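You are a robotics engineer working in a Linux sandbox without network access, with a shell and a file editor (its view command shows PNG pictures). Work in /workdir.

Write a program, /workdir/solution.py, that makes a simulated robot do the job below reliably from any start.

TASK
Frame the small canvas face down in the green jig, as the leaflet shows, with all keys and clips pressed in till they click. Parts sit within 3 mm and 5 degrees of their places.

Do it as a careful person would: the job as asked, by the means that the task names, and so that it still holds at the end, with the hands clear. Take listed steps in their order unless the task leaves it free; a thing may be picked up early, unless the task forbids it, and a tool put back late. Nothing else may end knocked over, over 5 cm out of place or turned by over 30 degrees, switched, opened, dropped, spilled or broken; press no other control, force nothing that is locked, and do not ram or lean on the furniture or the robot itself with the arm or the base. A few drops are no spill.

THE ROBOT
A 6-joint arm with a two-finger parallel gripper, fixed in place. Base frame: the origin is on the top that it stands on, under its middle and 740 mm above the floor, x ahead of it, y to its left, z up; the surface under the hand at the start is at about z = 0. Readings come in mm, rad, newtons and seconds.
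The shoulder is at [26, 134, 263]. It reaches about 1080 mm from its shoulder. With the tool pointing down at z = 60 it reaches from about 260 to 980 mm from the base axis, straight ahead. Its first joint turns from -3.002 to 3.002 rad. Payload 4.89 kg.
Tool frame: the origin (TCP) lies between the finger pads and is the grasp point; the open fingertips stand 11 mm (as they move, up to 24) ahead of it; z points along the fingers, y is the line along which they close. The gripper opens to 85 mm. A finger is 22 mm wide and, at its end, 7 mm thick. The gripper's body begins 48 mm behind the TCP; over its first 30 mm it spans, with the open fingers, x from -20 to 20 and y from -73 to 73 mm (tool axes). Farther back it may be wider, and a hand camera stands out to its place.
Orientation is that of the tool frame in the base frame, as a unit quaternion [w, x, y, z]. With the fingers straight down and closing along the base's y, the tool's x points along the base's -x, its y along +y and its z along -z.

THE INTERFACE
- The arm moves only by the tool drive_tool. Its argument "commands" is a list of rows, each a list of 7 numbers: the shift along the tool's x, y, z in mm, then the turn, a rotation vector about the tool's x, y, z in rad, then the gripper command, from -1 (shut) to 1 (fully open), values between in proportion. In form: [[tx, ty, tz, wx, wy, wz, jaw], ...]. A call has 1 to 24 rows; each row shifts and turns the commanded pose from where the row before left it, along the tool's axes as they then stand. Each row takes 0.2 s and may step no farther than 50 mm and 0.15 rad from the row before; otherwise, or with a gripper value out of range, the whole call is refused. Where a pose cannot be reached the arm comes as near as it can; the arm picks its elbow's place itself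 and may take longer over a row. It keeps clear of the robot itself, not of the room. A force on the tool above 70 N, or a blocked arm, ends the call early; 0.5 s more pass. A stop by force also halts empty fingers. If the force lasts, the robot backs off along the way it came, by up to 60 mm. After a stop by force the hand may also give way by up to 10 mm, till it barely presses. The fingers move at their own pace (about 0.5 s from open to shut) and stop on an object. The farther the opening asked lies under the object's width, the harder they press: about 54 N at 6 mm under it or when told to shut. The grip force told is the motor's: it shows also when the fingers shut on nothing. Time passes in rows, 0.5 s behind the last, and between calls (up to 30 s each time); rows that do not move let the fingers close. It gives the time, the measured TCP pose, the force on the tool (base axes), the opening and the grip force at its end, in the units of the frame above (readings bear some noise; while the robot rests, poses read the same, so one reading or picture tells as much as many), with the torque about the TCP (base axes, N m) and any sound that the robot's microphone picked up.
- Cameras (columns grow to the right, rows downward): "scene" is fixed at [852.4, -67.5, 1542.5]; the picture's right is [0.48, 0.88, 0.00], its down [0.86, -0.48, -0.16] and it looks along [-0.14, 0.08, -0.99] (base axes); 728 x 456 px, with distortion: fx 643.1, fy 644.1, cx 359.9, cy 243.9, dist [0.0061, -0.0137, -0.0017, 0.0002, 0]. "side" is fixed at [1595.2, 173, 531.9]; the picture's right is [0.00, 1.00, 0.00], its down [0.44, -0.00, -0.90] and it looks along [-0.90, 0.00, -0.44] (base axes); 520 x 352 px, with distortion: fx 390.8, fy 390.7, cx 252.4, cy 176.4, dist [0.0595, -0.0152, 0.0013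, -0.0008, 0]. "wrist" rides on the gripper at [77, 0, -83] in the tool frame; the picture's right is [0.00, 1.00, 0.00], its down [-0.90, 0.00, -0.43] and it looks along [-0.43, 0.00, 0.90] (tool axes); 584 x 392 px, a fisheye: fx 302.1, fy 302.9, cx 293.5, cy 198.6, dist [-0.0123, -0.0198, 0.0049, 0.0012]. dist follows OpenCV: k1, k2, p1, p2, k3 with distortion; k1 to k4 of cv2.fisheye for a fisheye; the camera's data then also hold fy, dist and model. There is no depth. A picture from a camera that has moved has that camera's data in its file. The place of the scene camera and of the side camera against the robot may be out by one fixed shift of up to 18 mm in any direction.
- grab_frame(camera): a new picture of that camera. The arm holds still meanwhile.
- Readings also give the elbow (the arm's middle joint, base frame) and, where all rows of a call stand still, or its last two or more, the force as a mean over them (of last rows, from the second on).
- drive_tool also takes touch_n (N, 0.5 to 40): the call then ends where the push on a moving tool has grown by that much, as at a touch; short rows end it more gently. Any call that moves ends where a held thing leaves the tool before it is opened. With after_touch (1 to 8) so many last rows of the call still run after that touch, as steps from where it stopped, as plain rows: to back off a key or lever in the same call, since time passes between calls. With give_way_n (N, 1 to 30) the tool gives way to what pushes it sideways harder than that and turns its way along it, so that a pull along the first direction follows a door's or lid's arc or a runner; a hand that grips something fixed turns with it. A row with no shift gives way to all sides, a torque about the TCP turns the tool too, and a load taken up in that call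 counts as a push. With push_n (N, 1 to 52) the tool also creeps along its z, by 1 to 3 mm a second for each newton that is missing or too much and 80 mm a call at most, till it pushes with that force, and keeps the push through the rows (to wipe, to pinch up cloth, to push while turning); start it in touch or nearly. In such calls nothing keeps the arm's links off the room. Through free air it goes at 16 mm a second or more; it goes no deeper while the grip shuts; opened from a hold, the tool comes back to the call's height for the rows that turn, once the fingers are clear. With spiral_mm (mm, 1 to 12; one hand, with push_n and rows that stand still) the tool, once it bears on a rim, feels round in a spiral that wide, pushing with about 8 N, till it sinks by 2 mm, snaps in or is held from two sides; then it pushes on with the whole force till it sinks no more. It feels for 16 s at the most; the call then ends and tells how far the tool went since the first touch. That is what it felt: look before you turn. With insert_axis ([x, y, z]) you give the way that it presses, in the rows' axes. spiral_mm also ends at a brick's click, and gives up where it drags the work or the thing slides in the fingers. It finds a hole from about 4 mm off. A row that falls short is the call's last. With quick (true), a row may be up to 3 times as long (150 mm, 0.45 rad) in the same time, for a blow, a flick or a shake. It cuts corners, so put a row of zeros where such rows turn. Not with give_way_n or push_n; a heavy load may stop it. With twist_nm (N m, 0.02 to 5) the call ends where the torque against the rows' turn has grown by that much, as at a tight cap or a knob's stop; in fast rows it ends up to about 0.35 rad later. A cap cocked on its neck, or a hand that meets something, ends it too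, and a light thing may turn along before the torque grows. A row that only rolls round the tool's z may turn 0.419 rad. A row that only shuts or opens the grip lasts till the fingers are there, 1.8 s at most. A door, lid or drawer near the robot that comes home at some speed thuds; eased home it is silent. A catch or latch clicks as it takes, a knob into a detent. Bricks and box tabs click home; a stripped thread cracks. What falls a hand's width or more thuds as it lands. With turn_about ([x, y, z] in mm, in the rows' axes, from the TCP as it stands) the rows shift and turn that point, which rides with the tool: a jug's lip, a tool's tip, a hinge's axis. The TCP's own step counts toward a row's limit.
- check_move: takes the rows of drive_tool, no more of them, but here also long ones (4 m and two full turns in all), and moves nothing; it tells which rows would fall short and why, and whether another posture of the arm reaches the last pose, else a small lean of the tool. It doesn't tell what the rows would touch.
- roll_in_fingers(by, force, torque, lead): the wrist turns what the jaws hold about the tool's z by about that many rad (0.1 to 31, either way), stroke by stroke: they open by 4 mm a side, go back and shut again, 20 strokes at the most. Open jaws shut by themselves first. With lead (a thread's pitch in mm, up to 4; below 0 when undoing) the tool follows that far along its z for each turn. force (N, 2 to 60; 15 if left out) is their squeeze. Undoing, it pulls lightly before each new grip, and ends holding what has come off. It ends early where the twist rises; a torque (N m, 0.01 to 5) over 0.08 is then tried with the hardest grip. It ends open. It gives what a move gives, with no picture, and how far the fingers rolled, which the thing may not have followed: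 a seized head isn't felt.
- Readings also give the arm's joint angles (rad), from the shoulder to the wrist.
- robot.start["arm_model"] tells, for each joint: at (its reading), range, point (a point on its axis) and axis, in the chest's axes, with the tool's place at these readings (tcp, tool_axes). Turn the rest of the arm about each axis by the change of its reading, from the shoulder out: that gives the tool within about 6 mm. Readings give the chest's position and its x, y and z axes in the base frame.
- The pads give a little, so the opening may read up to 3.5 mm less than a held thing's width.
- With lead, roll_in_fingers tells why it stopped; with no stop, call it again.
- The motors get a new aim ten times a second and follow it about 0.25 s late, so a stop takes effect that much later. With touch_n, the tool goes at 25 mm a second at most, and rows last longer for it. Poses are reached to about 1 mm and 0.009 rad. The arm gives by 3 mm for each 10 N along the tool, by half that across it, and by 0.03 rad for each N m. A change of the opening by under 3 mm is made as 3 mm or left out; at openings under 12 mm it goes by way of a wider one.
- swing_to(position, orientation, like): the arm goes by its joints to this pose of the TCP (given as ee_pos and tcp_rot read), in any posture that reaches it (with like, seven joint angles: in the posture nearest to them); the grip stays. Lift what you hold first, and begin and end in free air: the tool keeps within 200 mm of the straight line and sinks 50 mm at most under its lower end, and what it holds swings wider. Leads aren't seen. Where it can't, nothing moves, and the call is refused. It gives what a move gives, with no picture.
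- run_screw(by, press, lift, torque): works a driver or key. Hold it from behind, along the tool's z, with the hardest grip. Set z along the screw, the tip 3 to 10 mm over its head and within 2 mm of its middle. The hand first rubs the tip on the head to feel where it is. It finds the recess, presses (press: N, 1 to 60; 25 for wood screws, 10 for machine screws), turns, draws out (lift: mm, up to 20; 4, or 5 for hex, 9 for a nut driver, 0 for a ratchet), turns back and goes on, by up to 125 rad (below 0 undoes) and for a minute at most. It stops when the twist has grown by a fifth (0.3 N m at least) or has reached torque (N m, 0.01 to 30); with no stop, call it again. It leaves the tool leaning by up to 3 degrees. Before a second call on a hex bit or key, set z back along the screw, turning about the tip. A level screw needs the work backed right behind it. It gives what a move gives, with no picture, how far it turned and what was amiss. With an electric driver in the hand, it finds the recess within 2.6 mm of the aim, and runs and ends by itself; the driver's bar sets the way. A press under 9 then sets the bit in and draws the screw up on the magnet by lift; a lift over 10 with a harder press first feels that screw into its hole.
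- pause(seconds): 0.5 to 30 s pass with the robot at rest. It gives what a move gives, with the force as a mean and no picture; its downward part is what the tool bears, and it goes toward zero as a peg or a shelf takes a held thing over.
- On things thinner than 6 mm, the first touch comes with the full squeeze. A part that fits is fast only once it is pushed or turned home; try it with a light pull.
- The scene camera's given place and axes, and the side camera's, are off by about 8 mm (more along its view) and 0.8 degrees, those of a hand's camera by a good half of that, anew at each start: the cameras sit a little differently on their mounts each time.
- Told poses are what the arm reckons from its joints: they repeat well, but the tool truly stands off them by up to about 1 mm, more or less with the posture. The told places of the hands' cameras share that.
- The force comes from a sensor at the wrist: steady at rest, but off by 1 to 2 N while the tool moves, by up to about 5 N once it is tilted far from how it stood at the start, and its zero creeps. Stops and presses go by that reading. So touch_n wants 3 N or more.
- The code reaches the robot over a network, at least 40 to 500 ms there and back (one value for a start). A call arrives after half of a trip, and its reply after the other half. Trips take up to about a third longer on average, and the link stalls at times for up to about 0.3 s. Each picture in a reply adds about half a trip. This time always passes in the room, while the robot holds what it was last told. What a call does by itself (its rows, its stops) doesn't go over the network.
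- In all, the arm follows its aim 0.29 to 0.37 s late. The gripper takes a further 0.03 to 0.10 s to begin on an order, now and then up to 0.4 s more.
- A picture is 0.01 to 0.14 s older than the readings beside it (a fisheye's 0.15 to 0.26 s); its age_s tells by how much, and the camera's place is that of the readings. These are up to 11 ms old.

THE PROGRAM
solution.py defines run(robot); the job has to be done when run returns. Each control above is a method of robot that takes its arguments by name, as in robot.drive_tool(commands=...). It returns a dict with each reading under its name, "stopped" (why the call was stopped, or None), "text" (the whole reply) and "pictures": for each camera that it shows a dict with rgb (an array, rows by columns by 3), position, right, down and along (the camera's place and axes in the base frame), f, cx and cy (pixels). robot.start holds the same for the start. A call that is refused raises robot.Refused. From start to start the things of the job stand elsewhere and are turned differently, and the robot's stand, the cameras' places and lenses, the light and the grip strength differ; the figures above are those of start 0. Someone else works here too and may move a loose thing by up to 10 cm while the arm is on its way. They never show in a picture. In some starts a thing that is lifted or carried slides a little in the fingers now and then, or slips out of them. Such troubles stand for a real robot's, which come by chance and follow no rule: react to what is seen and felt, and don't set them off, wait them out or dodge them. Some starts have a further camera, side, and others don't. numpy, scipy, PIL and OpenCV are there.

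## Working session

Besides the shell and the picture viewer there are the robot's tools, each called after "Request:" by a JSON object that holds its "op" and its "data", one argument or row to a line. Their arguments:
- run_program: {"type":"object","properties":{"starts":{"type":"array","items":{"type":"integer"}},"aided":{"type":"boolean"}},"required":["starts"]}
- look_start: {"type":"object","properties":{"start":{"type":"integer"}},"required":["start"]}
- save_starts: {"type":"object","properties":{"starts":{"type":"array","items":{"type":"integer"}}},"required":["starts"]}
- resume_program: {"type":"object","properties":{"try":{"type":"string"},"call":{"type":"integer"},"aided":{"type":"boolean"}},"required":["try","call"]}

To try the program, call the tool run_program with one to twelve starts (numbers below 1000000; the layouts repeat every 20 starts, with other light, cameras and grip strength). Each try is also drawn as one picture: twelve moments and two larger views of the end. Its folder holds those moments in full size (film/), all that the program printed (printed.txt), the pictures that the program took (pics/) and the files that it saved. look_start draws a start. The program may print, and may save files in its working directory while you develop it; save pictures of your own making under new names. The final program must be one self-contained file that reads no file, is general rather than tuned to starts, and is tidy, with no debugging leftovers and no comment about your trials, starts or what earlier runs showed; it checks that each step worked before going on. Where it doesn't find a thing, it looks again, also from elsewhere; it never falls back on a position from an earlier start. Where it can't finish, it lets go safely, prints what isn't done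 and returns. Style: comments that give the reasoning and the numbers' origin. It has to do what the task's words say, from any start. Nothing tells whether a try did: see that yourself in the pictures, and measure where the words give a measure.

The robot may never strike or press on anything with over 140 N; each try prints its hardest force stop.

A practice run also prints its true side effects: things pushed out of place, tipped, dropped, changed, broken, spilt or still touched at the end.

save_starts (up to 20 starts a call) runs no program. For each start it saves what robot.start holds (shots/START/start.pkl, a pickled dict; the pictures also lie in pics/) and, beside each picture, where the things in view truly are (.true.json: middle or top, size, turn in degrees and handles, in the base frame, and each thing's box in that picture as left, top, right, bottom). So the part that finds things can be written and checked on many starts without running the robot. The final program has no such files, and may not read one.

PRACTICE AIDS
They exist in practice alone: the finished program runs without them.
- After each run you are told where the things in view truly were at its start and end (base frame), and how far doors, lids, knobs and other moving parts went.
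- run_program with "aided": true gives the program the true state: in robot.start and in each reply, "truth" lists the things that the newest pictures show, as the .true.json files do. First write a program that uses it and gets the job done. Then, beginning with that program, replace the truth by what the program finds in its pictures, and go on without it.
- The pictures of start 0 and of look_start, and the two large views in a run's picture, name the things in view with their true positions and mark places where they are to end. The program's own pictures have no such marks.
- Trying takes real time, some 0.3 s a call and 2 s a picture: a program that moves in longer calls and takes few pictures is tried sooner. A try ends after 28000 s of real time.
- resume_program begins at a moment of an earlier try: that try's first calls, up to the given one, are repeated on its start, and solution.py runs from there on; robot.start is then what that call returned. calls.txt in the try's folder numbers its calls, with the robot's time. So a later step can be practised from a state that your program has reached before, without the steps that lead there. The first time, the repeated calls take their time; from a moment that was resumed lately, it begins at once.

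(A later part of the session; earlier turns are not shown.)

```bash
cd /workdir; cat src/p6*; cat src/p8*
```

```text
# ----------------------------------------------------------------------------------------
# The workplace: what stands where, looking about and getting about
# ----------------------------------------------------------------------------------------

SIGHT = np.array([-math.sin(rad(18)), 0, math.cos(rad(18))])  # middle of the view past the fingers
DETOURS = [(0, 0), (260, 40), (0, -130), (-230, -110), (380, 200)]  # round the leaflet, in the jig's axes
COUNT = {LONG: 2, SHORT: 2, RACK: 1, PICTURE: 1, KEYS: 4, CLIPS: 4}


def leaflet_boxes(pose, doubt):
    """Board, foot and the struts behind the board, grown by the doubt in their place."""
    half = BOARD_WIDTH / 2
    return [Box(pose @ BOARD, (-half, 0, -3), (half, BOARD_LENGTH, 0), doubt),
            Box(pose, (-half - doubt, -doubt, 0), (half + doubt, FOOT_DEPTH + doubt, 3)),
            Box(pose, (-half + 60, 100, 0), (half - 60, 165, 170))]


def smallest_gap(boxes, centres, radii):
    """For each pose's balls, the smallest gap to the boxes; beyond 50 mm is of no interest."""
    gap = np.full(len(centres), 50.0)
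    low, high = (centres - radii[:, None]).min(0), (centres + radii[:, None]).max(0)
    for box in boxes:
        near = np.all((low < box.pose[:3, 3] + box.extent + 12) & (high > box.pose[:3, 3] - box.extent - 12), 1)
        if near.any():
            gap = np.minimum(gap, (box.gap(centres[:, near]) - radii[near]).min(1))
    return gap


class Workplace:
    def __init__(self, robot):
        self.robot, self.arm = robot, Arm(robot)
        self.mount, self.gain = np.eye(4), 1.0
        self.jig = self.leaflet = None
        self.doubt = 15.0  # in the leaflet's place, till the camera is calibrated
        self.things = []
        self.held = self.grasp = None  # the part in the hand, and the tool's pose in its axes

    # ---- room to move

    def fixtures(self):
        """The jig, the robot's base plate and the chest behind the bench (160 high)."""
        blocks = [Box(self.jig, *np.sort([low * corner, high * corner], 0)) for corner in lattice([-1, 1], [-1, 1], [1])
                  for low, high in ((np.array([105, 125, 0]), np.array([174, 144, BLOCK_TOP])),
                                    (np.array([155, 75, 0]), np.array([174, 144, BLOCK_TOP])))]
        return blocks + [Box(self.jig, (-180, -150, 0), (180, 150, PLATE_TOP)), BASE_PLATE,
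                         Box(self.jig, (-410, 472, 0), (410, 1100, 165))]

    def boxes(self, *skip, leaflet=True):
        boxes = self.fixtures() + (leaflet_boxes(self.leaflet, self.doubt) if leaflet else [])
        return boxes + [box for thing in self.things if thing.credit > 0.66 and thing not in (*skip, self.held)
                        for box in thing.boxes()]

    def swing_range(self, boxes):
        """How far the first joint can turn either way before the shoulder, which sticks out
        at the height of the leaflet's top, would meet something."""
        now = posture(self.arm.aim[None])[0][0, 0]
        swings = now + 0.01 * np.arange(-300, 301)
        shoulder = SHOULDER + SHOULDER_OFFSET * np.c_[-np.sin(swings), np.cos(swings), 0 * swings]
        gap = np.min([box.gap(shoulder) for box in boxes if box.pose[2, 3] + box.extent[2] > 160], 0)
        blocked = swings[gap < min(SHOULDER_RADIUS + LINK_MARGIN, gap[300] - 0.5)]
        return blocked[blocked < now].max(initial=-3), blocked[blocked > now].min(initial=3)

    def room(self, poses, opening, boxes, spare=0.0, load=np.zeros((0, 3))):
        """The smallest gap between the robot and anything else at each pose; -99 out of range.
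        The hand, and the points of a load (tool frame), are taken `spare` mm larger."""
        poses = np.asarray(poses)
        joints, links, sizes = posture(poses)
        least, most = self.swing_range(boxes)
        valid = np.flatnonzero(in_range(joints) & (joints[:, 0] > least) & (joints[:, 0] < most))
        gap = np.full(len(poses), -99.0)
        if len(valid):
            hand = np.vstack([hand_balls(opening), at_height(load, 0)])
            points = hand[:, :3] @ poses[valid, :3, :3].transpose(0, 2, 1) + poses[valid, None, :3, 3]
            centres, radii = np.concatenate([links[valid], points], 1), np.r_[sizes + LINK_MARGIN, hand[:, 3] + spare]
            height = (centres[..., 2] - radii).min(1)
            gap[valid] = np.minimum(smallest_gap(boxes, centres, radii), np.where(height < 0, height, np.inf))
            own = np.flatnonzero(hand[:, 3])
            balls = np.concatenate([links[valid, -WRIST_BALLS:], points[:, own]], 1)
            gap[valid[~clear_of_itself(links[valid], balls, np.r_[sizes[-WRIST_BALLS:], hand[own, 3]])]] = -99.0
        return gap

    def ground_at(self, point):
        """Height of what a small part would lie on there."""
        boxes = self.fixtures()[:-2] + [box for thing in self.things if not thing.kind.small and thing is not self.held
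                                        for box in thing.boxes()]
        heights = np.arange(0.0, 60.0, 0.5)
        column = np.c_[np.tile(point[:2], (len(heights), 1)), heights]
        return heights[np.min([box.gap(column) for box in boxes], 0) <= 0.01].max(initial=0.0)

    def routes(self, start, goal, hanging, room):
        """Lists of stops between two poses, the low and direct ones first: a part that slips
        should not fall far. `hanging` are the points of hand and load, in the tool frame."""
        def lifted(pose, height):
            return raised(pose, max(0.0, height - apply(pose, hanging)[:, 2].min()))

        def bearing(point):
            return math.atan2(*(point - SHOULDER)[1::-1])

        @lru_cache(None)
        def over(end, height):
            """The stop over an end; where straight up is tight, the hand backs out along its
            fingers. If the end itself is tight, the way out may be as tight."""
            pose = (start, goal)[end]
            least = min(room([pose], 0), 0) - 0.5
            stops = (lifted(pose @ shift(z=-back), height) for back in (0, 40, 80))
            tight = None
            for stop in (stop for stop in stops if room(line(pose, stop, 15.0), 0) >= least):
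                if room([stop], 5) >= 0:
                    return stop
                tight = stop if tight is None else tight
            return tight

        low = 32.0 if self.held else 56.0  # over mouldings on the bench; over clips on the frame
        middle = tool_poses(posture(np.array([start, goal]))[0].mean(0)[None])[0]
        detours = list(apply(self.jig, at_height(DETOURS, 0)))
        for heights, vias in (((low, 45, 56, 90), [None]), ((45, 70), detours), ((170, 310), [None] + detours)):
            for height in sorted({max(h, low) for h in heights}):
                for first, last in dict.fromkeys([(height, height), (low, height), (height, low)]):
                    up, top = over(0, first), over(1, last)
                    for via in vias if up is not None and top is not None else ():
                        if via is None:
                            yield [up, top]
                            continue
                        for like in (middle, start, goal):
                            attitude = turn(z=bearing(via) - bearing(like[:3, 3])) @ like
                            yield [up, lifted(moved(attitude, via + UP * min(up[2, 3], top[2, 3])), height), top]

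    def travel(self, goal):
        """Goes to a pose in free air by a way on which nothing is touched."""
        arm = self.arm
        arm.rezero()
        opening, boxes = max(arm.width, 0.0), self.boxes()
        load = self.held.points(inv(self.grasp)) if self.held else np.zeros((0, 3))
        hanging = np.vstack([finger_points(opening), load])
        step, angle = (30.0, 0.1) if self.held else (45.0, 0.13)

        def room(poses, spare):
            return self.room(poses, opening, boxes, spare, load).min()

        refusals = 0
        for stops in self.routes(arm.aim, goal, hanging, room):
            if not np.isfinite(posture(np.array(stops))[0]).all():
                continue
            # The arm lags 0.3 s and cuts corners, so it halts for a row at each.
            across = [pose for a, b in zip(stops, stops[1:]) for pose in (*glide(a, b, hanging, step, angle), b)]
            if room(across, 5) < min(0.0, room(stops[:1], 5) - 0.5, max(room(stops[-1:], 5) - 0.5, -4)):
                continue
            path = [*line(arm.aim, stops[0], 20.0), stops[0]] * int(distance(arm.aim, stops[0]) > 0.5) + across
            path += [stops[-1], *line(stops[-1], goal, 15.0)] * int(distance(stops[-1], goal) > 0.5)
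            if arm.can_follow(path):
                arm.follow(path)
                return
            refusals += 1
            if refusals > 5:
                break
        raise Failed("no clear way")

    def set_jaws(self, opening):
        """Opens or shuts the empty hand, drawn back to where the fingers are free to swing."""
        arm, boxes = self.arm, self.boxes()
        stops = [raised(arm.aim @ shift(z=-back), up)
                 for up, back in sorted(lattice([0, 15, 35, 70], [0, 30, 60]), key=sum)]
        if opening != arm.opening:
            gaps = np.min([self.room(stops, width, boxes, 2) for width in np.linspace(arm.opening, opening, 8)], 0)
            least = min(self.room([arm.aim], arm.opening, boxes)[0], 0) - 0.5
            for stop, gap in zip(stops, gaps) if gaps[0] <= 0 else ():
                if gap > 0 and self.room(line(arm.aim, stop, 15.0), arm.opening, boxes).min() >= least:
                    arm.move(stop, 20)
                    break
            arm.grip(opening)

    # ---- looking

    def snap(self):
        """A picture from the hand. It is up to 0.26 s old, so the arm rests first."""
        self.arm.rest(1)
        view = View(self.robot.grab_frame(camera="wrist")["pictures"]["wrist"], self.mount, self.gain)
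        view.hide_hand(self.arm.pose, self.arm.width)
        return view

    def look(self, point, span, yaw=None, slant=0.0, toward=np.zeros(3)):
        """Looks at a point from `span` mm, as nearly from above (or at that slant, toward that
        side) as the room allows, else from farther off. A yaw says which way is up in the picture."""
        poses, costs = [], []
        for heading, lean in lattice(np.radians(range(0, 360, 15)), np.radians([-68, -55, -42, -30, -18, -5, 8, 22])):
            pose = hand_pose((0, 0, 0), heading, lean)
            wanted = norm(turn_between(self.arm.aim, pose)) * 0.1 if yaw is None else 1 - math.cos(heading - yaw)
            wanted += abs(abs(lean + rad(18)) - slant) - toward @ pose[:3, :3] @ SIGHT
            for far in (1.0, 1.35, 1.8):
                poses.append(moved(pose, point - pose[:3, :3] @ (HAND_CAMERA + far * span * SIGHT)))
                costs.append(wanted + 1.2 * (far - 1))
        costs = np.where(self.room(poses, self.arm.opening, self.boxes(), 6) > 0, costs, np.inf)
        for _ in range(4):
            if not np.isfinite(costs.min()):
                break
            pose = poses[costs.argmin()]
            try:
                self.travel(pose)
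                return self.snap()
            except Failed:
                if self.arm.stopped:
                    raise
                costs[[distance(pose, other) < 0.4 * span for other in poses]] = np.inf
        raise Failed("no place to look from")

    def screen(self, view):
        """Takes the leaflet out of a picture: it is as white as a key, and has clips printed on it.
        The base plate goes too, as it may hide a moulding's end."""
        for box in leaflet_boxes(self.leaflet, 1.5)[:2] + [BASE_PLATE]:
            view.hide_sheet(box)
        return view

    def loose(self, kind):
        return [thing for thing in self.things if thing.kind is kind and not thing.placed and thing is not self.held]

    def update(self, view, kinds=COUNT, focus=None):
        """Brings the list of loose things up to date with what a picture shows well."""
        def well_seen(thing):
            points = np.vstack([thing.points(), thing.point + lattice([-20, 20], [-20, 20], [0])])
            return (view.shows(view.project(points)).mean() > 0.95 and not hidden(thing.point)
                    and norm((thing.point - view.pose[:3, 3])[:2]) < 0.6 * view.pose[2, 3])

        def hidden(point):
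            ray = np.linspace(point, view.pose[:3, 3], 60)
            return min(box.gap(ray).min() for box in leaflet_boxes(self.leaflet, 4) + [BASE_PLATE]) < 4

        def ruled_out(kind, point):
            sight = (point - view.pose[:3, 3]) / norm(point - view.pose[:3, 3])
            known = [(thing.point, 17) for thing in self.things if thing.placed and thing.kind is kind]
            known += [(key.point, 10) for key in self.loose(KEYS) if key.view is view and key.match > 0.85]
            known += [(screw, 6) for screw in apply(self.jig, SCREWS)]
            return any(norm(np.cross(spot - point, sight)) < radius for spot, radius in known)

        def merge(found, sorts):
            for new in found:
                new.sure = well_seen(new)
            for old in sorted((thing for kind in sorts for thing in self.loose(kind)), key=lambda t: t is not focus):
                same = [new for new in found if new.kind is old.kind and norm(new.point - old.point) < old.kind.apart]
                if same:
                    new = same[0]
                    found.remove(new)
                    if new.sure or old is focus or new.match > old.match and not old.sure:
                        old.seen(new.pose, new.match)
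                        old.sure, old.view = new.sure, view
                elif well_seen(old) and not (old.kind.small and (old.doubts or old is focus)):
                    self.things.remove(old)  # doubtful spots are kept, or they would be found anew
            self.things += found
            for kind in sorts:  # with all of a kind accounted for, poor matches are something else
                if sum(t.kind is kind and (t.placed or t.sure and t.credit > 0.88) for t in self.things) >= COUNT[kind]:
                    self.things = [t for t in self.things
                                   if t not in self.loose(kind) or t.credit > 0.88 or t.doubts or t is focus]

        self.screen(view)
        large = [kind for kind in kinds if not kind.small]
        if large:
            taken = self.fixtures()[:8] + [box for thing in self.things if thing.placed for box in thing.boxes()]
            merge(find_large(view, self.jig, large, taken), large)
        for kind in kinds:
            if kind.small:
                merge(find_small(view, self.jig, kind, self.ground_at, ruled_out), [kind])

    def survey(self, spots, span=340, **how):
        self.set_jaws(85)
        for x, y in spots:
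            try:
                self.update(self.look(apply(self.jig, (x, y, 0)), span, **how))
            except Failed as trouble:
                print("could not look at a part of the bench:", trouble)
                self.back_off()
< truncated lines 270-495 >
...is one along the line of sight.
        sight = apply(pose, part.kind.middle) - part.view.pose[:3, 3]
        part.pose = shift(*sight * max(0, -apply(pose, part.kind.look.corners)[:, 2].min()) / sight[2]) @ pose

    def forget(self, part):
        if part in self.things:
            self.things.remove(part)

    def search_near(self, point):
        self.set_jaws(85)
        self.update(self.look(point * [1, 1, 0], 340))

    def search(self, kind):
        """Looks over the bench till a part of this kind turns up: from above, then under the
        leaflet's edges, then from nearer and aslant."""
        sides = LEFT_SIDE + RIGHT_SIDE if kind in (LONG, SHORT) else RIGHT_SIDE + LEFT_SIDE
        looks = [(spot, {}) for spot in sides + [(0, 0)]]
        for edge, inward in (((220, 110, 0), -X), ((-220, 110, 0), X), ((0, -10, 0), Y), ((0, 210, 0), -Y)):
            looks.append((apply(inv(self.jig) @ self.leaflet, edge)[:2],
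                          dict(span=240, slant=0.4, toward=self.leaflet[:3, :3] @ inward)))
        looks += [(spot, dict(span=260, slant=0.3)) for spot in lattice([0, 220, -220, 440, -440], [0, 190, -140, 360])]
        for _ in looks:
            # The longer the search has lasted, the less is asked of what is worth a closer look.
            least = np.interp(self.searched, [0, 8, 12, len(looks)], [0.75, 0.62, 0.6, 0.5])
            most = 1 + self.searched // 8
            likely = [part for part in self.loose(kind) if part.best > 0.85 and part.doubts < 5]
            missing = COUNT[kind] - len(likely) - sum(thing.placed and thing.kind is kind for thing in self.things)
            if likely and missing <= 0 or any(part.best > least and part.failures < most for part in self.loose(kind)):
                return
            spot, how = looks[self.searched % len(looks)]
            self.searched += 1
            self.survey([spot], **how)
        if not self.loose(kind):
            raise Failed(f"no {kind.name} is to be found")

    # ---- taking and setting down

    def take(self, part, grasp):
        """Looks once more from just above the part, then closes the jaws on it."""
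        self.set_jaws(grasp.opening)
        hover = self.hover_height(part, grasp)
        self.travel(raised(part.pose @ grasp.tool, hover))
        view = self.screen(self.snap())
        look = part.kind.close_look
        if part.kind.small:
            pose, match = fit_solid(look, part.pose, [view], (1.5, 1.5, 0, 0, 0, 0.1), 3)
            pose, _ = fit_solid(look, pose, [part.view, view], (1.5, 1.5, 0, 0, 0, 0.1))
        else:
            pose, match, _ = fit_outline(look, part.pose, [view], (1.5, 1.5, 0, 0, 0, 0.01), (3, 2, 1.5))
        if match < 0.4 or distance(pose, part.pose) > 5:
            part.failures += 0.3
            raise Failed(f"a {part.kind.name} was not where it had been")
        part.pose = pose
        self.close_on(part, grasp)

    def hover_height(self, part, grasp):
        """How far over its hold the hand has the fingertips 12 mm above the part."""
        return part.points()[:, 2].max() + 12 - apply(part.pose @ grasp.tool, finger_points(grasp.opening))[:, 2].min()

    def close_on(self, part, grasp):
        arm, tool, hover = self.arm, part.pose @ grasp.tool, self.hover_height(part, grasp)
        arm.settle(raised(tool, hover), 0.5)
        above = arm.aim
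        try:
            if arm.nudge((2.5 - hover) * UP, 3.0, touch_n=4) and arm.pose[2, 3] > tool[2, 3] + 3.5:
                raise Failed(f"the fingers met something beside a {part.kind.name}")
            arm.settle(tool, 0.4, 2.0)
            arm.grip(0)
            # The pads give, so the opening may read up to 3.5 mm short.
            if not max(grasp.width - 3.5, 0.4) < arm.width < (grasp.width + 1.5 if grasp.width else grasp.opening - 2):
                raise Failed(f"the jaws did not close on a {part.kind.name} as they should")
        except Failed:
            part.failures += 1
            arm.grip(grasp.opening)
            arm.move(above, 10)
            raise
        # Closing has centred the part and squared it to the pads; the rest is as measured.
        off = inv(tool) @ arm.pose
        self.grasp = grasp.tool @ shift(off[0, 3], 0, off[2, 3]) @ turn(y=turn_between(np.eye(4), off)[1])
        self.held, self.source, self.release, self.searched = part, part.pose, grasp.opening, 0
        self.held_width = arm.width if grasp.width else None
        part.seen(part.pose, 0.95)

    @property
    def held_pose(self):
        return self.arm.pose @ inv(self.grasp)

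    def feel_hold(self):
        if self.arm.width < 0.8 or self.held_width and abs(self.arm.width - self.held_width) > 1.5:
            self.held_width = None
            raise Failed(f"a {self.held.kind.name} has slipped in the fingers")

    def bring(self, pose):
        """Carries the held part to about a pose in free air. A large part may have slid or turned
        in the plane of the pads, so it is looked at. Of a small one the camera sees too little
        to tell; there the feel of putting it in has to do."""
        self.travel(pose @ self.grasp)
        self.feel_hold()
        kind, reckoned = self.held.kind, self.held_pose
        if kind.small:
            return
        closing = np.abs(self.grasp[:3, 1])
        leeway = np.r_[np.interp(closing, [0, 1], [4, 1]), np.interp(closing, [0, 1], [0.004, 0.06])]
        pose, share, _ = fit_outline(kind.close_look, reckoned, [self.snap()], leeway, (8, 5, 3, 2, 1.5))
        # A moulding's place is told by its width in the picture, which is only good to 2 mm.
        if kind is not PICTURE and distance(pose, reckoned) < 2.5:
            pose = moved(pose, reckoned[:3, 3])
        if share > 0.6:
            self.grasp = inv(pose) @ self.arm.pose

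    def poise(self, pose):
        """Puts the held part exactly at a pose nearby."""
        self.arm.settle(pose @ self.grasp)
        self.trim = self.arm.aim @ inv(pose @ self.grasp)

    def guide(self, pose, step, **guard):
        """Moves the poised part on, `step` mm a row."""
        return self.arm.move(self.trim @ pose @ self.grasp, step, step / 100, **guard)

    def let_go(self):
        part, arm = self.held, self.arm
        part.pose = self.held_pose
        arm.grip(self.release)
        self.held = None
        arm.nudge(22 * UP, 8)

    def set_down(self, goal):
        self.bring(raised(goal, 14))
        self.poise(raised(goal, 14))
        self.guide(raised(goal, -1), 2.5, touch_n=4)
        self.let_go()

    def set_aside(self, part, avoid=()):
        self.inspect(part)
        plan = self.plan_aside(part, self.boxes(part), avoid)
        if not plan:
            part.failures += 1
            raise Failed(f"a {part.kind.name} is in the way and out of reach")
        self.take(part, plan.grasp)
        self.set_down(plan.goal)

    def in_the_way(self, boxes):
        return [thing for thing in self.things if thing.credit > 0.76 and not thing.placed and thing.kind is not RACK
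                and min(box.gap(thing.points()).min() for box in boxes) < 0]

    def recover(self, trouble):
        """After a failed step: the hand free, empty and in the air, and a lost part looked for."""
        arm, part = self.arm, self.held
        if not part:
            return self.back_off()
        part.pose = self.held_pose
        arm.lift_off(15)
        if arm.width < 0.8 or "left the tool" in trouble:
            self.held = None
            self.forget(part)
            self.search_near(part.point)
        else:
            part.failures += 0.5
            self.put_back()

    def put_back(self):
        """Lays the held part on a free spot, the same side up as before, or where it was."""
        part = self.held
        goals = self.free_spots(part, righted(part.pose, self.source[2, :3]), part.point, self.boxes()) + [self.source]
        room = self.room(np.array(goals) @ self.grasp, self.release, self.boxes(), -1)
        for goal in [goal for goal, gap in zip(goals, room) if gap > 0][:3] + [self.source]:
            try:
                return self.set_down(goal)
            except Failed:
                if self.arm.stopped:
                    raise
        raise Failed(f"there is no way to set the {part.kind.name} down")

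    # ---- the leaflet

    def locate_leaflet(self):
        """Looks at the leaflet from in front."""
        self.set_jaws(85)
        for x, span in ((60, 330), (150, 300), (0, 380)):
            try:
                view = self.look(apply(self.leaflet @ BOARD, (x, 130, 0)), span, slant=0.7, toward=self.leaflet[:3, 1])
            except Failed:
                self.back_off()
                continue
            pose, share = find_leaflet([view], self.jig, self.leaflet)
            if share > 0.7:
                self.leaflet = pose
                return

    def leaflet_places(self):
        """Other places for the leaflet: square behind the jig, or turned as it is now."""
        now = inv(self.jig) @ self.leaflet
        places = [level((x, y, 0), yaw) for x, y, yaw in
                  lattice(np.arange(-80, 201, 15), np.arange(170, 276, 15), np.radians([-6, 0, 6]))]
        places += [shift(x, y) @ now for x, y in lattice(np.arange(-90, 151, 15), np.arange(-60, 61, 15))]
        return self.jig @ np.array(places)

    def leaflet_ways(self, places):
        """Ways to the places, straight or round one corner: [(cost, stops)], shortest first."""
        now, ways = inv(self.jig) @ self.leaflet, []
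        for place in inv(self.jig) @ places:
            cost = distance(now, place) + 150 * norm(turn_between(now, place))
            ways.append((cost, [place]))
            for corner in ((now[0, 3], place[1, 3], 0), (place[0, 3], now[1, 3], 0)):
                if min(norm(corner - now[:3, 3]), norm(corner - place[:3, 3])) > 20:
                    ways.append((cost + 30, [moved(place, corner), place]))
        return [(cost, [self.jig @ stop for stop in stops]) for cost, stops in sorted(ways, key=lambda way: way[0])]

    def leaflet_path(self, stops, step):
        return [pose for a, b in zip([self.leaflet] + stops, stops) for pose in line(a, b, step, step / 500)]

    def swept(self, stops):
        return [Box(pose, (-BOARD_WIDTH / 2, 0, 0), (BOARD_WIDTH / 2, FOOT_DEPTH, 30))
                for pose in [self.leaflet] + self.leaflet_path(stops, 20)]

    def run_into(self, swept):
        """The loose parts that the leaflet would come too near to; it may move off from one."""
        gaps = [(thing, [box.gap(thing.points()).min() for box in swept])
                for thing in self.things
                if thing.credit > 0.76 and not thing.placed and norm(thing.point - swept[0].pose[:3, 3]) < 600]
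        return [thing for thing, gap in gaps if min(gap) < min(6, gap[0] - 1)]

    def leaflet_grasp(self, stops):
        """A hold on the board's top edge that the arm can keep all the way, or None."""
        path = [self.leaflet] + self.leaflet_path(stops, 40)
        others = self.boxes(leaflet=False)
        edge = BOARD @ shift(0, BOARD_LENGTH - 24 + finger_reach(3), -1.5) @ turn(x=math.pi / 2)  # 24 mm of overlap
        tools = np.array([edge @ shift(x) @ turn(z=flip) for x in (80, 30, 130, -20, 180) for flip in (0, math.pi)])
        room = np.min([self.room(pose @ tools @ shift(z=-back), 40, others + leaflet_boxes(pose, 0))
                       for pose in path for back in (0, 50)], 0)
        return tools[(np.minimum(room, 10) - 0.3 * np.arange(len(tools))).argmax()] if room.max() > 1 else None

    def shift_leaflet(self, places, helps, part=None):
        """Slides the leaflet to the nearest of the places that `helps`, judged by the boxes of
        all things with the leaflet there. The `part` that it is done for is not among these."""
        self.locate_leaflet()
        fixed = self.fixtures() + [box for thing in self.things if thing.kind is RACK for box in thing.boxes()]
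        body = np.vstack([box.points(30) for box in leaflet_boxes(np.eye(4), 0)])

        def clearance(poses):
            points = np.vstack([apply(pose, body) for pose in poses])
            return np.array([box.gap(points).min() for box in fixed])

        least = np.minimum(np.minimum(clearance([self.leaflet]), clearance([self.leaflet_home])) - 1, 4)
        verdicts, best = {}, None
        for cost, stops in self.leaflet_ways(places):
            if best and cost > best[0]:
                break
            if not verdicts.get(stops[-1].tobytes(), True) or any(clearance(self.leaflet_path(stops, 30)) < least):
                continue
            moving = self.run_into(self.swept(stops))
            cost += sum(70 if thing.kind.small else 200 for thing in moving)
            if best and cost > best[0]:
                continue
            place = stops[-1].tobytes()
            if place not in verdicts:
                verdicts[place] = helps(self.boxes(part, *moving, leaflet=False) + leaflet_boxes(stops[-1], 8))
            if verdicts[place] and self.leaflet_grasp(stops) is not None:
                best = cost, stops
        if not best:
            raise Failed("there is no better place for the leaflet")
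        self.slide_leaflet(best[1])

    def slide_leaflet(self, stops):
        """The leaflet stays on the bench all the way, so it cannot be dropped."""
        arm = self.arm
        swept, after = self.swept(stops), leaflet_boxes(stops[-1], 8)
        # Parts that it would run into or hem in go first; one that cannot be taken is pushed along.
        near = self.in_the_way([Box(stops[-1], (-300, -80, 0), (300, 260, 50))])
        hemmed = [thing for thing in near if thing.kind.small
                  and not self.can_take(thing, self.boxes(thing, leaflet=False) + after, rough=False)]
        for thing in dict.fromkeys(self.run_into(swept) + hemmed):
            movable = thing.failures < 2 and thing.kind is not RACK
            if movable and self.plan_aside(thing, self.boxes(thing), swept + after):
                self.set_aside(thing, swept + after)
        tool = self.leaflet_grasp(stops)
        if tool is None:
            raise Failed("the leaflet is out of reach")
        self.set_jaws(40)
        self.travel(self.leaflet @ tool @ shift(z=-50))
        try:
            if arm.move(self.leaflet @ tool, 4, touch_n=4):
                raise Failed("the fingers met the leaflet")
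            arm.grip(0)
            if not 1 < arm.width < 6:
                raise Failed("the jaws did not close on the leaflet")
            tool = inv(self.leaflet) @ arm.aim
            try:
                if arm.follow(np.array(self.leaflet_path(stops, 5)) @ tool, touch_n=12):
                    raise Failed("the leaflet met something")
            finally:
                foot = arm.pose @ inv(tool)
                self.leaflet = level(foot[:3, 3] * [1, 1, 0], yaw_of(foot))
        finally:
            arm.grip(40)
            arm.move(arm.aim @ shift(z=-50), 10)
        self.locate_leaflet()
```

```bash
cd /workdir; sed -n 268,360p src/p6*; sed -n 1,140p src/p8*
```

```text
                print("could not look at a part of the bench:", trouble)
                self.back_off()

    def back_off(self):
        """After a stop: straight up a little, so that the next way starts in free air."""
        if self.arm.stopped:
            self.arm.nudge(25 * UP, 10)

    # ---- first bearings

    def look_round(self, swing):
        """Three pictures all round from 420 mm up, well above the leaflet. Only the hand rolls:
        a swing of the arm could push the leaflet over with the shoulder."""
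        arm = self.arm

        def lookout(angle, roll):
            return shift(*SHOULDER[:2]) @ turn(z=angle) @ hand_pose((520, SIDE_OFFSET, 420), roll)

        now = posture(arm.pose[None])[0][0]
        arm.move(raised(arm.aim, max(0.0, 340 - arm.aim[2, 3])))
        arm.move(lookout(now[0], -now[5]))
        rolls = np.array([-2.1, 0, 2.1]) * (1 if now[5] > 0 else -1)
        count = 1 + math.ceil(max(abs(swing - now[0]) / 0.08, abs(rolls[0] + now[5]) / 0.1))
        arm.follow([lookout(*x) for x in np.linspace((now[0], -now[5]), (swing, rolls[0]), count)])
        views = []
        for roll in rolls:
            arm.move(lookout(swing, roll))
            views.append(self.snap())
        return views

    def regrade(self, views, factor):
        self.gain = self.gain * factor
        for view in views:
            view.rgb *= np.float32(factor)

    def get_bearings(self):
        """Finds the jig and the leaflet. The bench's grey then sets the pictures' brightness,
        and the leaflet's paper their white."""
        self.arm.grip(85)
        swing = posture(self.arm.pose[None])[0][0, 0]
        for _ in range(4):
            views = self.look_round(swing)
            self.jig = find_jig(views)
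            if self.jig is not None:
                # From a little left of the jig the leaflet's face is seen, not its back.
                beside = math.atan2(*(self.jig[:3, 3] - SHOULDER)[1::-1]) + 0.15
                if swing <= beside + 0.1:
                    break
                swing = beside
            else:
                swing += math.copysign(0.4, 0.5 - swing)  # on toward the middle of the bench
        if self.jig is None:
            raise Failed("the jig was not found")
        around = ground_grid(self.jig, (700, 430), 6.0)
        greys = [grey[shown] for grey, shown in (view.from_above(view.channel((0, 1, 0)), around) for view in views)]
        self.regrade(views, BENCH_GREY / np.percentile(np.concatenate(greys), 20))
        self.leaflet, _ = find_leaflet(views, self.jig)
        page = ground_grid(self.leaflet @ BOARD @ shift(y=BOARD_LENGTH / 2), (BOARD_WIDTH - 40, BOARD_LENGTH - 40), 10)
        paper = np.vstack([rgb[shown] for rgb, shown in (view.from_above(view.rgb, page) for view in views)])
        paper = np.median(paper[paper[:, 1] >= np.median(paper[:, 1])], 0) if len(paper) else np.ones(3)
        self.regrade(views, paper[1] / paper)
        if apply(inv(self.jig), self.leaflet[:3, 3])[1] < 0:
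            self.jig = self.jig @ turn(z=math.pi)
        return views

    def calibrate(self, views):
        """The hand camera sits about 5 mm and half a degree off its told place. The jig's
        blocks, seen from all round, near and far, show by how much. Looks that are barred by
        the doubt in the leaflet's place are made up for once that is known better."""
        plan = [((0, 0), 300, 0, 0), ((140, 110), 150, 0.8, 0.4), ((0, 0), 270, 1.6, 0.3),  # spot, span, yaw, slant
                ((140, -110), 150, -0.6, 0), ((0, 0), 270, -1.6, 0.3), ((140, -110), 150, -2.6, 0.4),
                ((0, 0), 300, -3.1, 0)]
        high, views = views, list(views)
        for _ in range(2):
            barred = []
            for (x, y), span, yaw, slant in plan:
                try:
                    views.append(self.look(apply(self.jig, (x, y, BLOCK_TOP)), span, yaw_of(self.jig) + yaw, slant))
                except Failed:
                    self.back_off()
                    barred.append(((x, y), span, yaw, slant))
            self.jig, share, change = fit_outline(JIG, self.jig, views, (8, 8, 0, 0, 0, 0.03),
                                                  (10, 8, 5, 3, 2, 1.5, 1.5), (5, 5, 5, 0.01, 0.01, 0.01))
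            self.mount = self.mount @ change
            for view in views:
                view.pose = view.told @ self.mount
            self.leaflet, _ = find_leaflet(high, self.jig, self.leaflet)
            self.doubt, plan = 4.0, barred
        if share < 0.6:
            raise Failed("the camera could not be calibrated on the jig")
        return views


# ----------------------------------------------------------------------------------------
# Handling: taking, carrying and setting down parts, and making room for that
# ----------------------------------------------------------------------------------------

Plan = namedtuple("Plan", "part grasp goal worth")
LEAST_ROOM = 0.3  # the holds and the links' balls bring their own margins
# Places to look from, in the jig's axes; from 340 mm up each shows about 450 mm square.
RIGHT_SIDE = [(60, 190), (330, 330), (470, 130), (330, -60)]
LEFT_SIDE = [(-280, 20), (-460, -10), (-250, 260)]


class Handler(Workplace):
    def __init__(self, robot):
        super().__init__(robot)
        self.leaflet_home = None
        self.searched = 0  # looks spent on the part that is wanted now
        self.source = None  # how the held part lay before it was taken
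        self.held_width = None  # what the jaws read on it, where it lies square in them
        self.release = 85.0  # the opening that frees it
        self.trim = np.eye(4)  # what the commands must differ by to put it where it is meant

    # ---- planning

    def hold_room(self, poses, grasps, boxes):
        """The room for the arm with each hold (columns) on a part at each pose (rows), and above it."""
        tools = np.asarray(poses)[:, None] @ np.array([grasp.tool for grasp in grasps]).reshape(-1, 4, 4)
        openings, gap = np.array([grasp.opening for grasp in grasps]), np.zeros(tools.shape[:2])
        for opening in set(openings):
            these = tools[:, openings == opening].reshape(-1, 4, 4)
            gaps = np.minimum(self.room(these, opening, boxes), self.room(raised(these, 45), opening, boxes, 4))
            gap[:, openings == opening] = gaps.reshape(len(tools), -1)
        return gap

    def reachable(self, part, grasps, boxes):
        """The holds with room for the arm where the part lies, best first; room adds to their worth."""
        gaps = self.hold_room([part.pose], grasps, boxes)[0]
        grasps = [g._replace(worth=g.worth + 0.06 * min(gap, 5)) for g, gap in zip(grasps, gaps) if gap > LEAST_ROOM]
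        return sorted(grasps, key=lambda grasp: -grasp.worth)

    def can_take(self, part, boxes, rough=True):
        return any(self.reachable(part, grasps_of(part, faces, []), boxes)
                   for faces in [ANY_FACES[part.kind]] + [rough_faces(part)] * rough)

    def plan(self, part, grasps, goals, boxes):
        """The best of the reachable holds that also has room at one of the goals, which are
        listed in order of liking. Little rolling of the wrist is liked too, and a wrist that is
        not nearly straight, where it moves unsteadily. None if there is no such hold."""
        for first in range(0, len(grasps) if len(goals) else 0, 12):
            some = grasps[first:first + 12]
            room = self.hold_room(goals, some, boxes)
            if room.max() > LEAST_ROOM:
                tools = np.array([part.pose, *goals])[:, None] @ np.array([grasp.tool for grasp in some])
                side, roll = posture(tools.reshape(-1, 4, 4))[0].T[4:].reshape(2, *tools.shape[:2])
                worth = 0.02 * (np.minimum(room, 8) - 8 - np.abs(roll[1:] - roll[0])) + [grasp.worth for grasp in some]
                worth -= np.maximum(0.55 - np.sin(side[1:]), 0)
                worth = np.where(room > LEAST_ROOM, worth - np.linspace(0, 0.2, len(goals))[:, None], -np.inf)
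                row, column = np.unravel_index(worth.argmax(), worth.shape)
                return Plan(part, some[column], goals[row], worth.max())
        return None

    def free_spots(self, part, attitude, near, boxes):
        """Poses on the bare bench, nearest first, where the part can be taken from any side."""
        points = apply(self.jig, at_height(lattice(np.arange(-540, 541, 20), np.arange(-160, 421, 20)), 0))
        reach = norm((points - SHOULDER)[:, :2], axis=1)
        clear = np.min([box.gap(points + 8 * UP) for box in boxes], 0)
        spots, poses = [], []
        for point in sorted(points[(reach > 370) & (reach < 840) & (clear > 42)], key=lambda point: norm(point - near)):
            bearing = math.atan2(*(point - SHOULDER)[1::-1])
            hands = [hand_pose(point + 30 * UP, bearing + yaw) for yaw in (-1.6, 0, 1.6)]
            if any(norm(point - spot) < 55 for spot in spots) or self.room(hands, 32, boxes).min() < 0:
                continue
            turned = [turn(z=rad(yaw)) @ attitude for yaw in (0, 30, -30, 60, -60, 90, -90, 135, -135, 180)]
            if part.kind.small:
                here = [part.kind.look.resting(pose, point) for pose in turned]
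            else:
                here = [pose for pose in (level(point, yaw_of(pose)) for pose in turned)
                        if on_bench(self.jig, part.points(pose), 20).all()
                        and all(box.gap(part.points(pose)).min() > 20 for box in boxes)]
            spots += [point] * bool(here)
            poses += here
            if len(spots) >= 10:
                break
        return poses

    def plan_aside(self, part, boxes, avoid=(), pick=list):
        """A plan to lay a part on one of the free spots that `pick` leaves. A key is stood
        upright on the way and a clip laid on its side, where a hold allows that."""
        up = part.pose[2, :3]
        ways = [(new_up, ANY_FACES[part.kind]) for new_up in HANDY_WAYS_UP[part.kind] if new_up @ up > -0.5]
        ways.sort(key=lambda way: -way[0] @ up)
        ways += [(TOPPLING, KNOB_FACES)] * (part.kind is CLIPS and bool(up[2] < -0.9))
        ways += [(up, ANY_FACES[part.kind] + rough_faces(part))] * part.kind.small
        for new_up, faces in ways:
            planes = [ground_plane(part.kind, new_up, 0.9)] if part.kind.small else []
            grasps = self.reachable(part, grasps_of(part, faces, planes), boxes)
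            spots = self.free_spots(part, righted(part.pose, new_up), part.point, boxes + list(avoid)) if grasps else []
            plan = spots and self.plan(part, grasps, pick(spots), boxes)
            if plan:
                return plan
        return None

    # ---- finding a part again

    def inspect(self, part):
        """A fresh look from close by, for someone may have moved the part or its neighbours."""
        if not part.kind.small:
            self.set_jaws(85)
        view = self.look(part.point, 175 if part.kind.small else 320)
        self.update(view, [KEYS, CLIPS] if part.kind.small else COUNT, part)
        if part.view is not view:
            if part.best > 0.85 or not part.kind.small:
                self.forget(part)
                self.search_near(part.point)
            part.doubts, part.failures = part.doubts + 2, part.failures + 2
            raise Failed(f"a {part.kind.name} was not where it had been")
        if part.kind.small and (part.match < 0.9 or part.failures >= 1):
            self.size_up(part)

    def size_up(self, part):
        """A second look, from the side: it shows how a small part leans or hangs on something,
        and that a splash of paint is flat. After each failure another side is taken."""
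        for count in round(part.failures) + np.arange(3):
            side = apply(turn(z=2.4 * count), self.leaflet[:3, 1])
            views = [part.view, self.screen(self.look(part.point, 150, slant=0.6, toward=0.4 * side))]
            one, other = (view.pose[:3, 3] - part.point for view in views)
            if one @ other < math.cos(rad(20)) * norm(one) * norm(other):  # else they tell no depth
                break
        resting = fit_solid(part.kind.look, part.pose, views, (2, 2, 0, 0, 0, 0.1))
        leaning = fit_freely(part.kind.look, part.pose, views)
        pose, match = resting if resting[1] > leaning[1] - 0.045 else leaning
        # A part in the shade matches badly; once nothing better turns up, the jaws may try it.
        if max(match, leaning[1]) < max(0.78 - 0.04 * part.doubts, 0.62):
            part.doubts, part.failures = part.doubts + 1, part.failures + 1
            raise Failed(f"what seemed to be a {part.kind.name} does not look like one")
        # Nothing lies deeper than the bench; such an error is one along the line of sight.
        sight = apply(pose, part.kind.middle) - part.view.pose[:3, 3]
        part.pose = shift(*sight * max(0, -apply(pose, part.kind.look.corners)[:, 2].min()) / sight[2]) @ pose

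    def forget(self, part):
        if part in self.things:
```

```bash
cd /workdir; cat src/p5*
```

```text
# ----------------------------------------------------------------------------------------
# Finding things in pictures
# ----------------------------------------------------------------------------------------

class Kind:
    """A sort of thing: its look (an Outline or a Solid), the least distance between the middles
    of two of them, boxes (low, high) that fill it, and its look from close by if that differs."""

    def __init__(self, name, look, apart, *boxes, close_look=None):
        self.name, self.look, self.apart, self.boxes = name, look, apart, boxes
        self.close_look = close_look or look
        self.small = isinstance(look, Solid)
        self.middle = (np.min([low for low, _ in boxes], 0) + np.max([high for _, high in boxes], 0)) / 2


def moulding_kind(name, length):
    half = length / 2
    return Kind(name, moulding_outline(length), 28, ((-half + 5, -17, 0), (half - 5, 0, MOULDING_HEIGHT)),
                ((-half + 22, 0, 0), (half - 22, 17, MOULDING_HEIGHT)),
                ((-half + 36, 17, 0), (half - 36, 17 + LIP_WIDTH, LIP_HEIGHT)),
                close_look=moulding_silhouette(length))


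LONG, SHORT = moulding_kind("long moulding", FRAME_LENGTH), moulding_kind("short moulding", FRAME_WIDTH)
RACK = Kind("clip holder", HOLDER, 45, ((-105, -25, 0), (105, 25, 16)))
STRETCHER = [(-120, -92, -90, 90), (92, 120, -90, 90), (-92, 92, -90, -62), (-92, 92, 62, 90), (-11, 11, -62, 62)]
PICTURE = Kind("canvas", CANVAS, 150, ((-120, -90, 0), (120, 90, CLOTH_TOP)),
               *[((x0, y0, 0), (x1, y1, CANVAS_HEIGHT)) for x0, x1, y0, y1 in STRETCHER])
KEYS = Kind("key", KEY, 16, ((-10, -7.2, -8), (10, 7.2, 8)))
CLIPS = Kind("clip", CLIP, 16, ((-7, -7, 0), (27, 7, TAB_THICKNESS)), ((-7, -7, 0), (7, 7, KNOB_TOP)),
             ((-3, -3, -PIN_LENGTH), (3, 3, 0)))


class Thing:
    def __init__(self, kind, pose, match, view):
        self.kind, self.pose, self.match, self.view = kind, pose, match, view
        self.placed = False
        self.sure = False  # seen whole and from above
        self.failures = 0
        self.best = match  # of all looks so far; splashes of paint stay under 0.85
        self.doubts = 0  # how often a close look has not borne it out

    @property
    def credit(self):
        return self.best - 0.1 * self.doubts

    def seen(self, pose, match):
        self.pose, self.match, self.best = pose, match, max(self.best, match)
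        if match > 0.88:
            self.doubts = 0

    @property
    def point(self):
        return apply(self.pose, self.kind.middle)

    def boxes(self, pose=None):
        return [Box(self.pose if pose is None else pose, low, high) for low, high in self.kind.boxes]

    def points(self, pose=None):
        return np.vstack([box.points(8 if self.kind.small else 24) for box in self.boxes(pose)])


def on_bench(jig, points, margin=0.0):
    return np.all(np.abs(apply(inv(jig), points)[..., :2] - BENCH_MIDDLE) < BENCH_HALF - margin, -1)


def match_shape(chart, cell, face, angles, band):
    """For each cell of a chart: how well a face centred there fits at its best turn (mean
    inside less mean in a band round it), and that turn."""
    half = math.ceil((norm(face[:, :2], axis=1).max() + band) / cell) + 1
    padded = cv2.copyMakeBorder(chart, half, half, half, half, cv2.BORDER_CONSTANT, value=0)
    best, turns = np.full(chart.shape, -np.inf, np.float32), np.zeros(chart.shape)
    for angle in angles:
        inside = np.zeros((2 * half + 1,) * 2, np.uint8)
        corners = apply(turn(z=angle), face)[:, :2] / cell + half
        cv2.fillPoly(inside, [(corners * 16).round().astype(np.int32)], 1, shift=4)
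        gap = cv2.distanceTransform(1 - inside, cv2.DIST_L2, 3) * cell
        around = (gap > 0) & (gap <= band)
        score = cv2.matchTemplate(padded, np.float32(inside / inside.sum() - around / around.sum()), cv2.TM_CCORR)
        turns[score > best] = angle
        best = np.maximum(best, score)
    return best, turns


def peaks(score, window, least, count):
    top = (score >= cv2.dilate(score, np.ones((window, window), np.uint8))) & (score > least)
    return sorted(map(tuple, np.argwhere(top)), key=lambda cell: -score[cell])[:count]


def find_jig(views):
    """The green plate, 360 by 300. The ratio of green to red is used because a colour cast
    only shifts it as a whole. The blocks then give the exact pose."""
    grid = ground_grid(shift(*views[0].pose[:2, 3], PLATE_TOP), (1700, 1700), 8.0)
    total, count = np.zeros(grid.shape[:2], np.float32), 1e-3
    for view in views:
        smooth = np.log(cv2.GaussianBlur(view.rgb, (0, 0), 1.5) + 8)
        green, shown = view.from_above(smooth[..., 1] - smooth[..., 0], grid)
        total, count = total + green * shown, count + shown
    green = total / count - np.median((total / count)[count > 0.5])
    chart = np.float32(((5 * green).clip(0, 1) - 0.4) * (count > 0.5))
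    score, turns = match_shape(chart, 8.0, GREEN_FACE, np.radians(range(0, 180, 2)), 20)
    for cell in peaks(score, 21, 0.4, 3):
        pose, share, _ = fit_outline(JIG, level([*grid[cell][:2], 0], turns[cell]), views,
                                     (10, 10, 0, 0, 0, 0.05), (14, 10, 6, 4, 4), (3, 3, 3, 0.007, 0.007, 0.007))
        if share > 0.45:
            return pose
    return None


def find_leaflet(views, jig, guess=None):
    """The white board, standing beside one of the jig's long sides (or near a guess). Tried
    on a coarse grid of poses, then on finer ones, then fitted by its edges."""
    def ring(out):
        corners = rectangle(-BOARD_WIDTH / 2 - out, BOARD_WIDTH / 2 + out, -out, BOARD_LENGTH + out, 0)
        return np.vstack([np.linspace(a, b, 8, endpoint=False) for a, b in zip(corners, np.roll(corners, -1, 0))])

    charts = []
    for view in views:
        white = cv2.morphologyEx(view.rgb.min(2), cv2.MORPH_CLOSE, np.ones((7, 7)))  # wipes the print
        charts.append((cv2.GaussianBlur(white, (0, 0), 1.5) / 40 - 3).clip(-0.5, 0.5) * view.usable)

    def best(poses, margin):
        points = apply(BOARD, np.vstack([ring(-margin), ring(-70), ring(margin)]))
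        points = points @ poses[:, :3, :3].transpose(0, 2, 1) + poses[:, None, :3, 3]
        score = 0
        for view, chart in zip(views, charts):
            pixels = view.project(points).astype(np.float32)
            score = score + cv2.remap(chart, pixels, None, cv2.INTER_LINEAR) @ np.repeat([1, 0.5, -1], 32)
        return poses[score.argmax()]

    def around(pose, across, along, step, angle, count):
        spots = lattice(np.arange(-across, across + 1, step), np.arange(-along, along + 1, step), [0])
        return np.array([pose @ turn(z=k * angle) for k in range(-count, count + 1)])[:, None] + \
            np.array([shift(*pose[:3, :3] @ spot) - np.eye(4) for spot in spots])

    guesses = [jig @ turn(z=k * math.pi) @ shift(y=270) for k in (0, 1)] if guess is None else [guess]
    pose = best(np.concatenate([around(g, 240, 140, 20, rad(5), 6).reshape(-1, 4, 4) for g in guesses]), 22)
    pose = best(around(pose, 28, 28, 4, rad(1), 7).reshape(-1, 4, 4), 7)
    board, share, _ = fit_outline(LEAFLET, pose @ BOARD, views, (5, 5, 5, 0.004, 0.02, 0.02), (6, 4, 3, 3))
    foot = board @ inv(BOARD)
    return level([*foot[:2, 3], 0], yaw_of(foot)), share


def shows_holes(view, outline, pose):
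    """Whether a hole is dark where there should be one. It tells a long moulding from a short
    one when an end is hidden."""
    darkness = []
    for hole in outline.holes:
        pixels = view.project(apply(pose, hole.mean(0) + np.array([(0, 0, 0), (8, 0, 0), (-8, 0, 0)])))
        if view.shows(pixels).all():
            inside, *beside = map_coordinates(view.rgb[..., 0], pixels.T[::-1], order=1)
            darkness.append(inside / (min(beside) + 1))
    return not outline.holes or min(darkness, default=1) < 0.75


def large_guesses(view, kind, pose, heights):
    """For each height, the poses to start a fit from. A moulding is set on its hole, the
    darkest spot near its middle, as a hidden end leaves its place open."""
    poses = [pose]
    if kind in (LONG, SHORT):
        spots = apply(pose, lattice(np.arange(-42, 43), np.arange(-7, 8), [MOULDING_HEIGHT]))
        pixels = view.project(spots)
        red = map_coordinates(cv2.GaussianBlur(view.rgb[..., 0], (0, 0), 1.2), pixels.T[::-1], order=1)
        pose = moved(pose, spots[np.where(view.shows(pixels), red, np.inf).argmin()])
        poses = [pose @ turn(z=flip) @ shift(0, -HOLE_OFFSET, -MOULDING_HEIGHT) for flip in (0, math.pi)]
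    sight = apply(poses[0], kind.look.points.mean(0)) - view.pose[:3, 3]
    return [[shift(*sight * height / sight[2]) @ pose for pose in poses] for height in heights]


def fit_large(view, kind, guess):
    pose, share, _ = fit_outline(kind.look, guess, [view], (6, 5, 0, 0, 0, 0.04), (9, 5, 3, 2))
    tilted, more, _ = fit_outline(kind.look, pose, [view], (4, 4, 10, 0.1, 0.1, 0.03), (9, 6, 4, 2, 2))
    if share < min(more - 0.12, 0.75) or guess[2, 3] > 1:  # it lies on something
        pose, share = tilted, more - 0.05
    in_view = view.shows(view.project(apply(pose, kind.look.points))).mean() > 0.6
    return Thing(kind, pose, share if in_view and shows_holes(view, kind.look, pose) else 0.0, view)


def find_large(view, bench, kinds, taken):
    """Mouldings, holder and canvas, by the shapes of their top faces. `taken` are the boxes of
    what is known to stand there for good; they count neither for nor against a shape."""
    centre = (apply(inv(bench), view.pose[:3, 3] + view.pose[2, 3] * view.pose[:3, 2]) * [1, 1, 0])
    grid = ground_grid(bench @ shift(*centre) @ shift(z=22), (840, 840), 3.0)
    rgb, shown = view.from_above(cv2.GaussianBlur(view.rgb, (0, 0), 0.8), grid)
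    known = np.zeros(view.usable.shape, np.uint8)
    for box in taken:
        cv2.fillConvexPoly(known, cv2.convexHull(view.project(box.points(40)).round().astype(np.int32)), 1)
    shown &= on_bench(bench, grid) & (view.from_above(known, grid)[0] == 0)
    # Wood is 2 to 3 times as bright as the bench, with at least 1.22 times as much red as blue.
    red, _, blue = np.moveaxis(rgb + 1, -1, 0)
    charts = {WOOD: (red / BENCH_GREY - 1.3).clip(0, 1) * (6 * (red / blue - 1.05)).clip(0, 1),
              WHITE: (1.5 * (np.minimum(red, blue) / BENCH_GREY - 1.2)).clip(0, 1)}
    found = []
    for kind in kinds:
        chart = np.float32((charts[kind.look.mix] - 0.4) * shown)
        if chart.max() < 0.2:
            continue
        angles = np.radians(range(0, 360 if kind in (LONG, SHORT) else 180, 3))
        score, turns = match_shape(chart, 3.0, kind.look.faces[0], angles, 12)
        for cell in peaks(score, 9, 0.35, 6):
            pose = level([*grid[cell][:2], 0], turns[cell] + yaw_of(bench))
            over_jig = np.all(np.abs(apply(inv(bench), grid[cell])[:2]) < (200, 170))
            for guesses in large_guesses(view, kind, pose, (0, PLATE_TOP + 4, FRAME_TOP) if over_jig else (0,)):
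                thing = max((fit_large(view, kind, guess) for guess in guesses), key=lambda thing: thing.match)
                if thing.match > 0.68:
                    found.append(thing)
                    break
    kept = []
    for thing in sorted(found, key=lambda t: -t.match):
        # Only a moulding that lies across another can share its ground.
        if not any(box.gap(np.r_[thing.point[:2], other.pose[2, 3] + 2]) < 5
                   and (abs(thing.pose[:3, 0] @ other.pose[:3, 0]) > 0.97 or other.kind is PICTURE)
                   for other in kept for box in other.boxes()):
            kept.append(thing)
    return kept


def find_small(view, bench, kind, ground_at, ruled_out):
    """Keys or clips: spots of their colour, each then compared with drawings of the part."""
    height = view.pose[2, 3]
    middle = view.pose[:2, 3] + 0.5 * height * view.pose[:2, 2]
    grid = ground_grid(shift(*middle, 12), (1.8 * height + 80,) * 2, BAR_CELL)
    chart, shown = view.from_above(view.channel(kind.look.mix), grid)
    # Cut off by the hand or the picture's edge, the end of a block looks like a small part.
    inner = shown & (cv2.erode(view.from_above(view.field, grid)[0], np.ones((19, 19))) > 0)
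    inner &= on_bench(bench, grid)
    if not inner.any():
        return []
    chart[~shown] = np.percentile(chart[inner], 30)
    smooth = cv2.GaussianBlur(chart, (0, 0), 2.0)
    spots = smooth - backdrop(smooth)
    found = []
    for cell in peaks(np.float32(spots * inner), 13, 22 if kind is KEYS else 15, 14):
        ray, point = grid[cell] - view.pose[:3, 3], grid[cell]
        for _ in range(2):
            ground = ground_at(point)
            point = grid[cell] + ray * (ground + 11 - grid[cell][2]) / ray[2]
        if ruled_out(kind, point) or any(norm(thing.point - point) < 16 for thing in found):
            continue
        match, pose = search_solid(kind.look, np.r_[point[:2], ground], view, kind.look.attitudes)[0]
        # Splashes of paint have the size of these parts, but are duller or of another hue.
        red, green, blue = Patch(view, kind.look, apply(pose, kind.middle), 22).colour(pose) + 1
        if kind is KEYS:
            match -= max(0, 140 - green) / 150 + 2 * max(0, abs(red / blue - 0.97) - 0.08)
        else:
            off_hue = abs(green - blue - 0.6 * (red - blue)) / max(red - blue, 50)
            match -= max(0, 110 - green) / 300 + 3 * max(0, off_hue - 0.05) + max(0, 0.25 - (red - blue) / green)
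        if match > 0.52 and view.shows(view.project(apply(pose, kind.look.corners))).mean() > 0.55:
            found.append(Thing(kind, pose, match, view))
    return found


def knob_offset(view, top, across):
    """How far along the jaws' line a held clip's knob, bright between the dark pads, is seen
    from where it is reckoned to be."""
    offsets = np.arange(-2, 2.01, 0.1)
    probes = top + (offsets[:, None] + [-7.4, -6.2, 6.2, 7.4])[..., None] * across
    image = cv2.GaussianBlur(view.channel((1, 0, -0.5)), (0, 0), 0.7)
    return offsets[np.argmax([-1, 1, 1, -1] @ map_coordinates(image, view.project(probes).T[::-1], order=1))]


def find_tab(view, hole):
    """The pose of a clip standing in a hole, or None. Polished brass can be as pale as the wood,
    so this goes by the tab's three edges, not its colour. The hole's place may be 2 mm off,
    which alone would turn the tab by 5 degrees, so place and turn are sought together."""
    image = cv2.GaussianBlur(view.rgb, (0, 0), 0.7)
    points = at_height([(x, y) for y in (-7, 7) for x in range(-5, 27)] + [(27, y) for y in np.linspace(-6, 6, 16)],
                       TAB_THICKNESS)
    across = 0.6 * np.repeat([Y, X], [64, 16], 0)

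    def contrasts(poses):
        sides = np.stack([points - across, points + across])[:, None] @ poses[:, :3, :3].transpose(0, 2, 1)
        one, other = (cv2.remap(image, pixels, None, cv2.INTER_LINEAR)
                      for pixels in view.project(sides + poses[:, None, :3, 3]).astype(np.float32))
        return norm(one - other, axis=-1)

    pose = shift(*hole + UP)
    for pivot, angles, offsets in ((0, np.arange(0, 360, 2), np.linspace(-2, 2, 6)),
                                   (11, np.linspace(-4, 4, 33), np.linspace(-1, 1, 11))):
        turns = np.array([pose @ shift(pivot) @ turn(z=rad(angle)) @ shift(-pivot) for angle in angles])
        poses = (turns[:, None] @ np.array([shift(*offset) for offset in lattice(offsets, offsets)])).reshape(-1, 4, 4)
        pose = poses[np.sqrt(contrasts(poses)).mean(1).argmax()]
    # Nearly all of a tab's edge differs by over 20 grey levels, bare wood by under 5.
    return pose if np.percentile(contrasts(pose[None]), 20) > 10 else None
```

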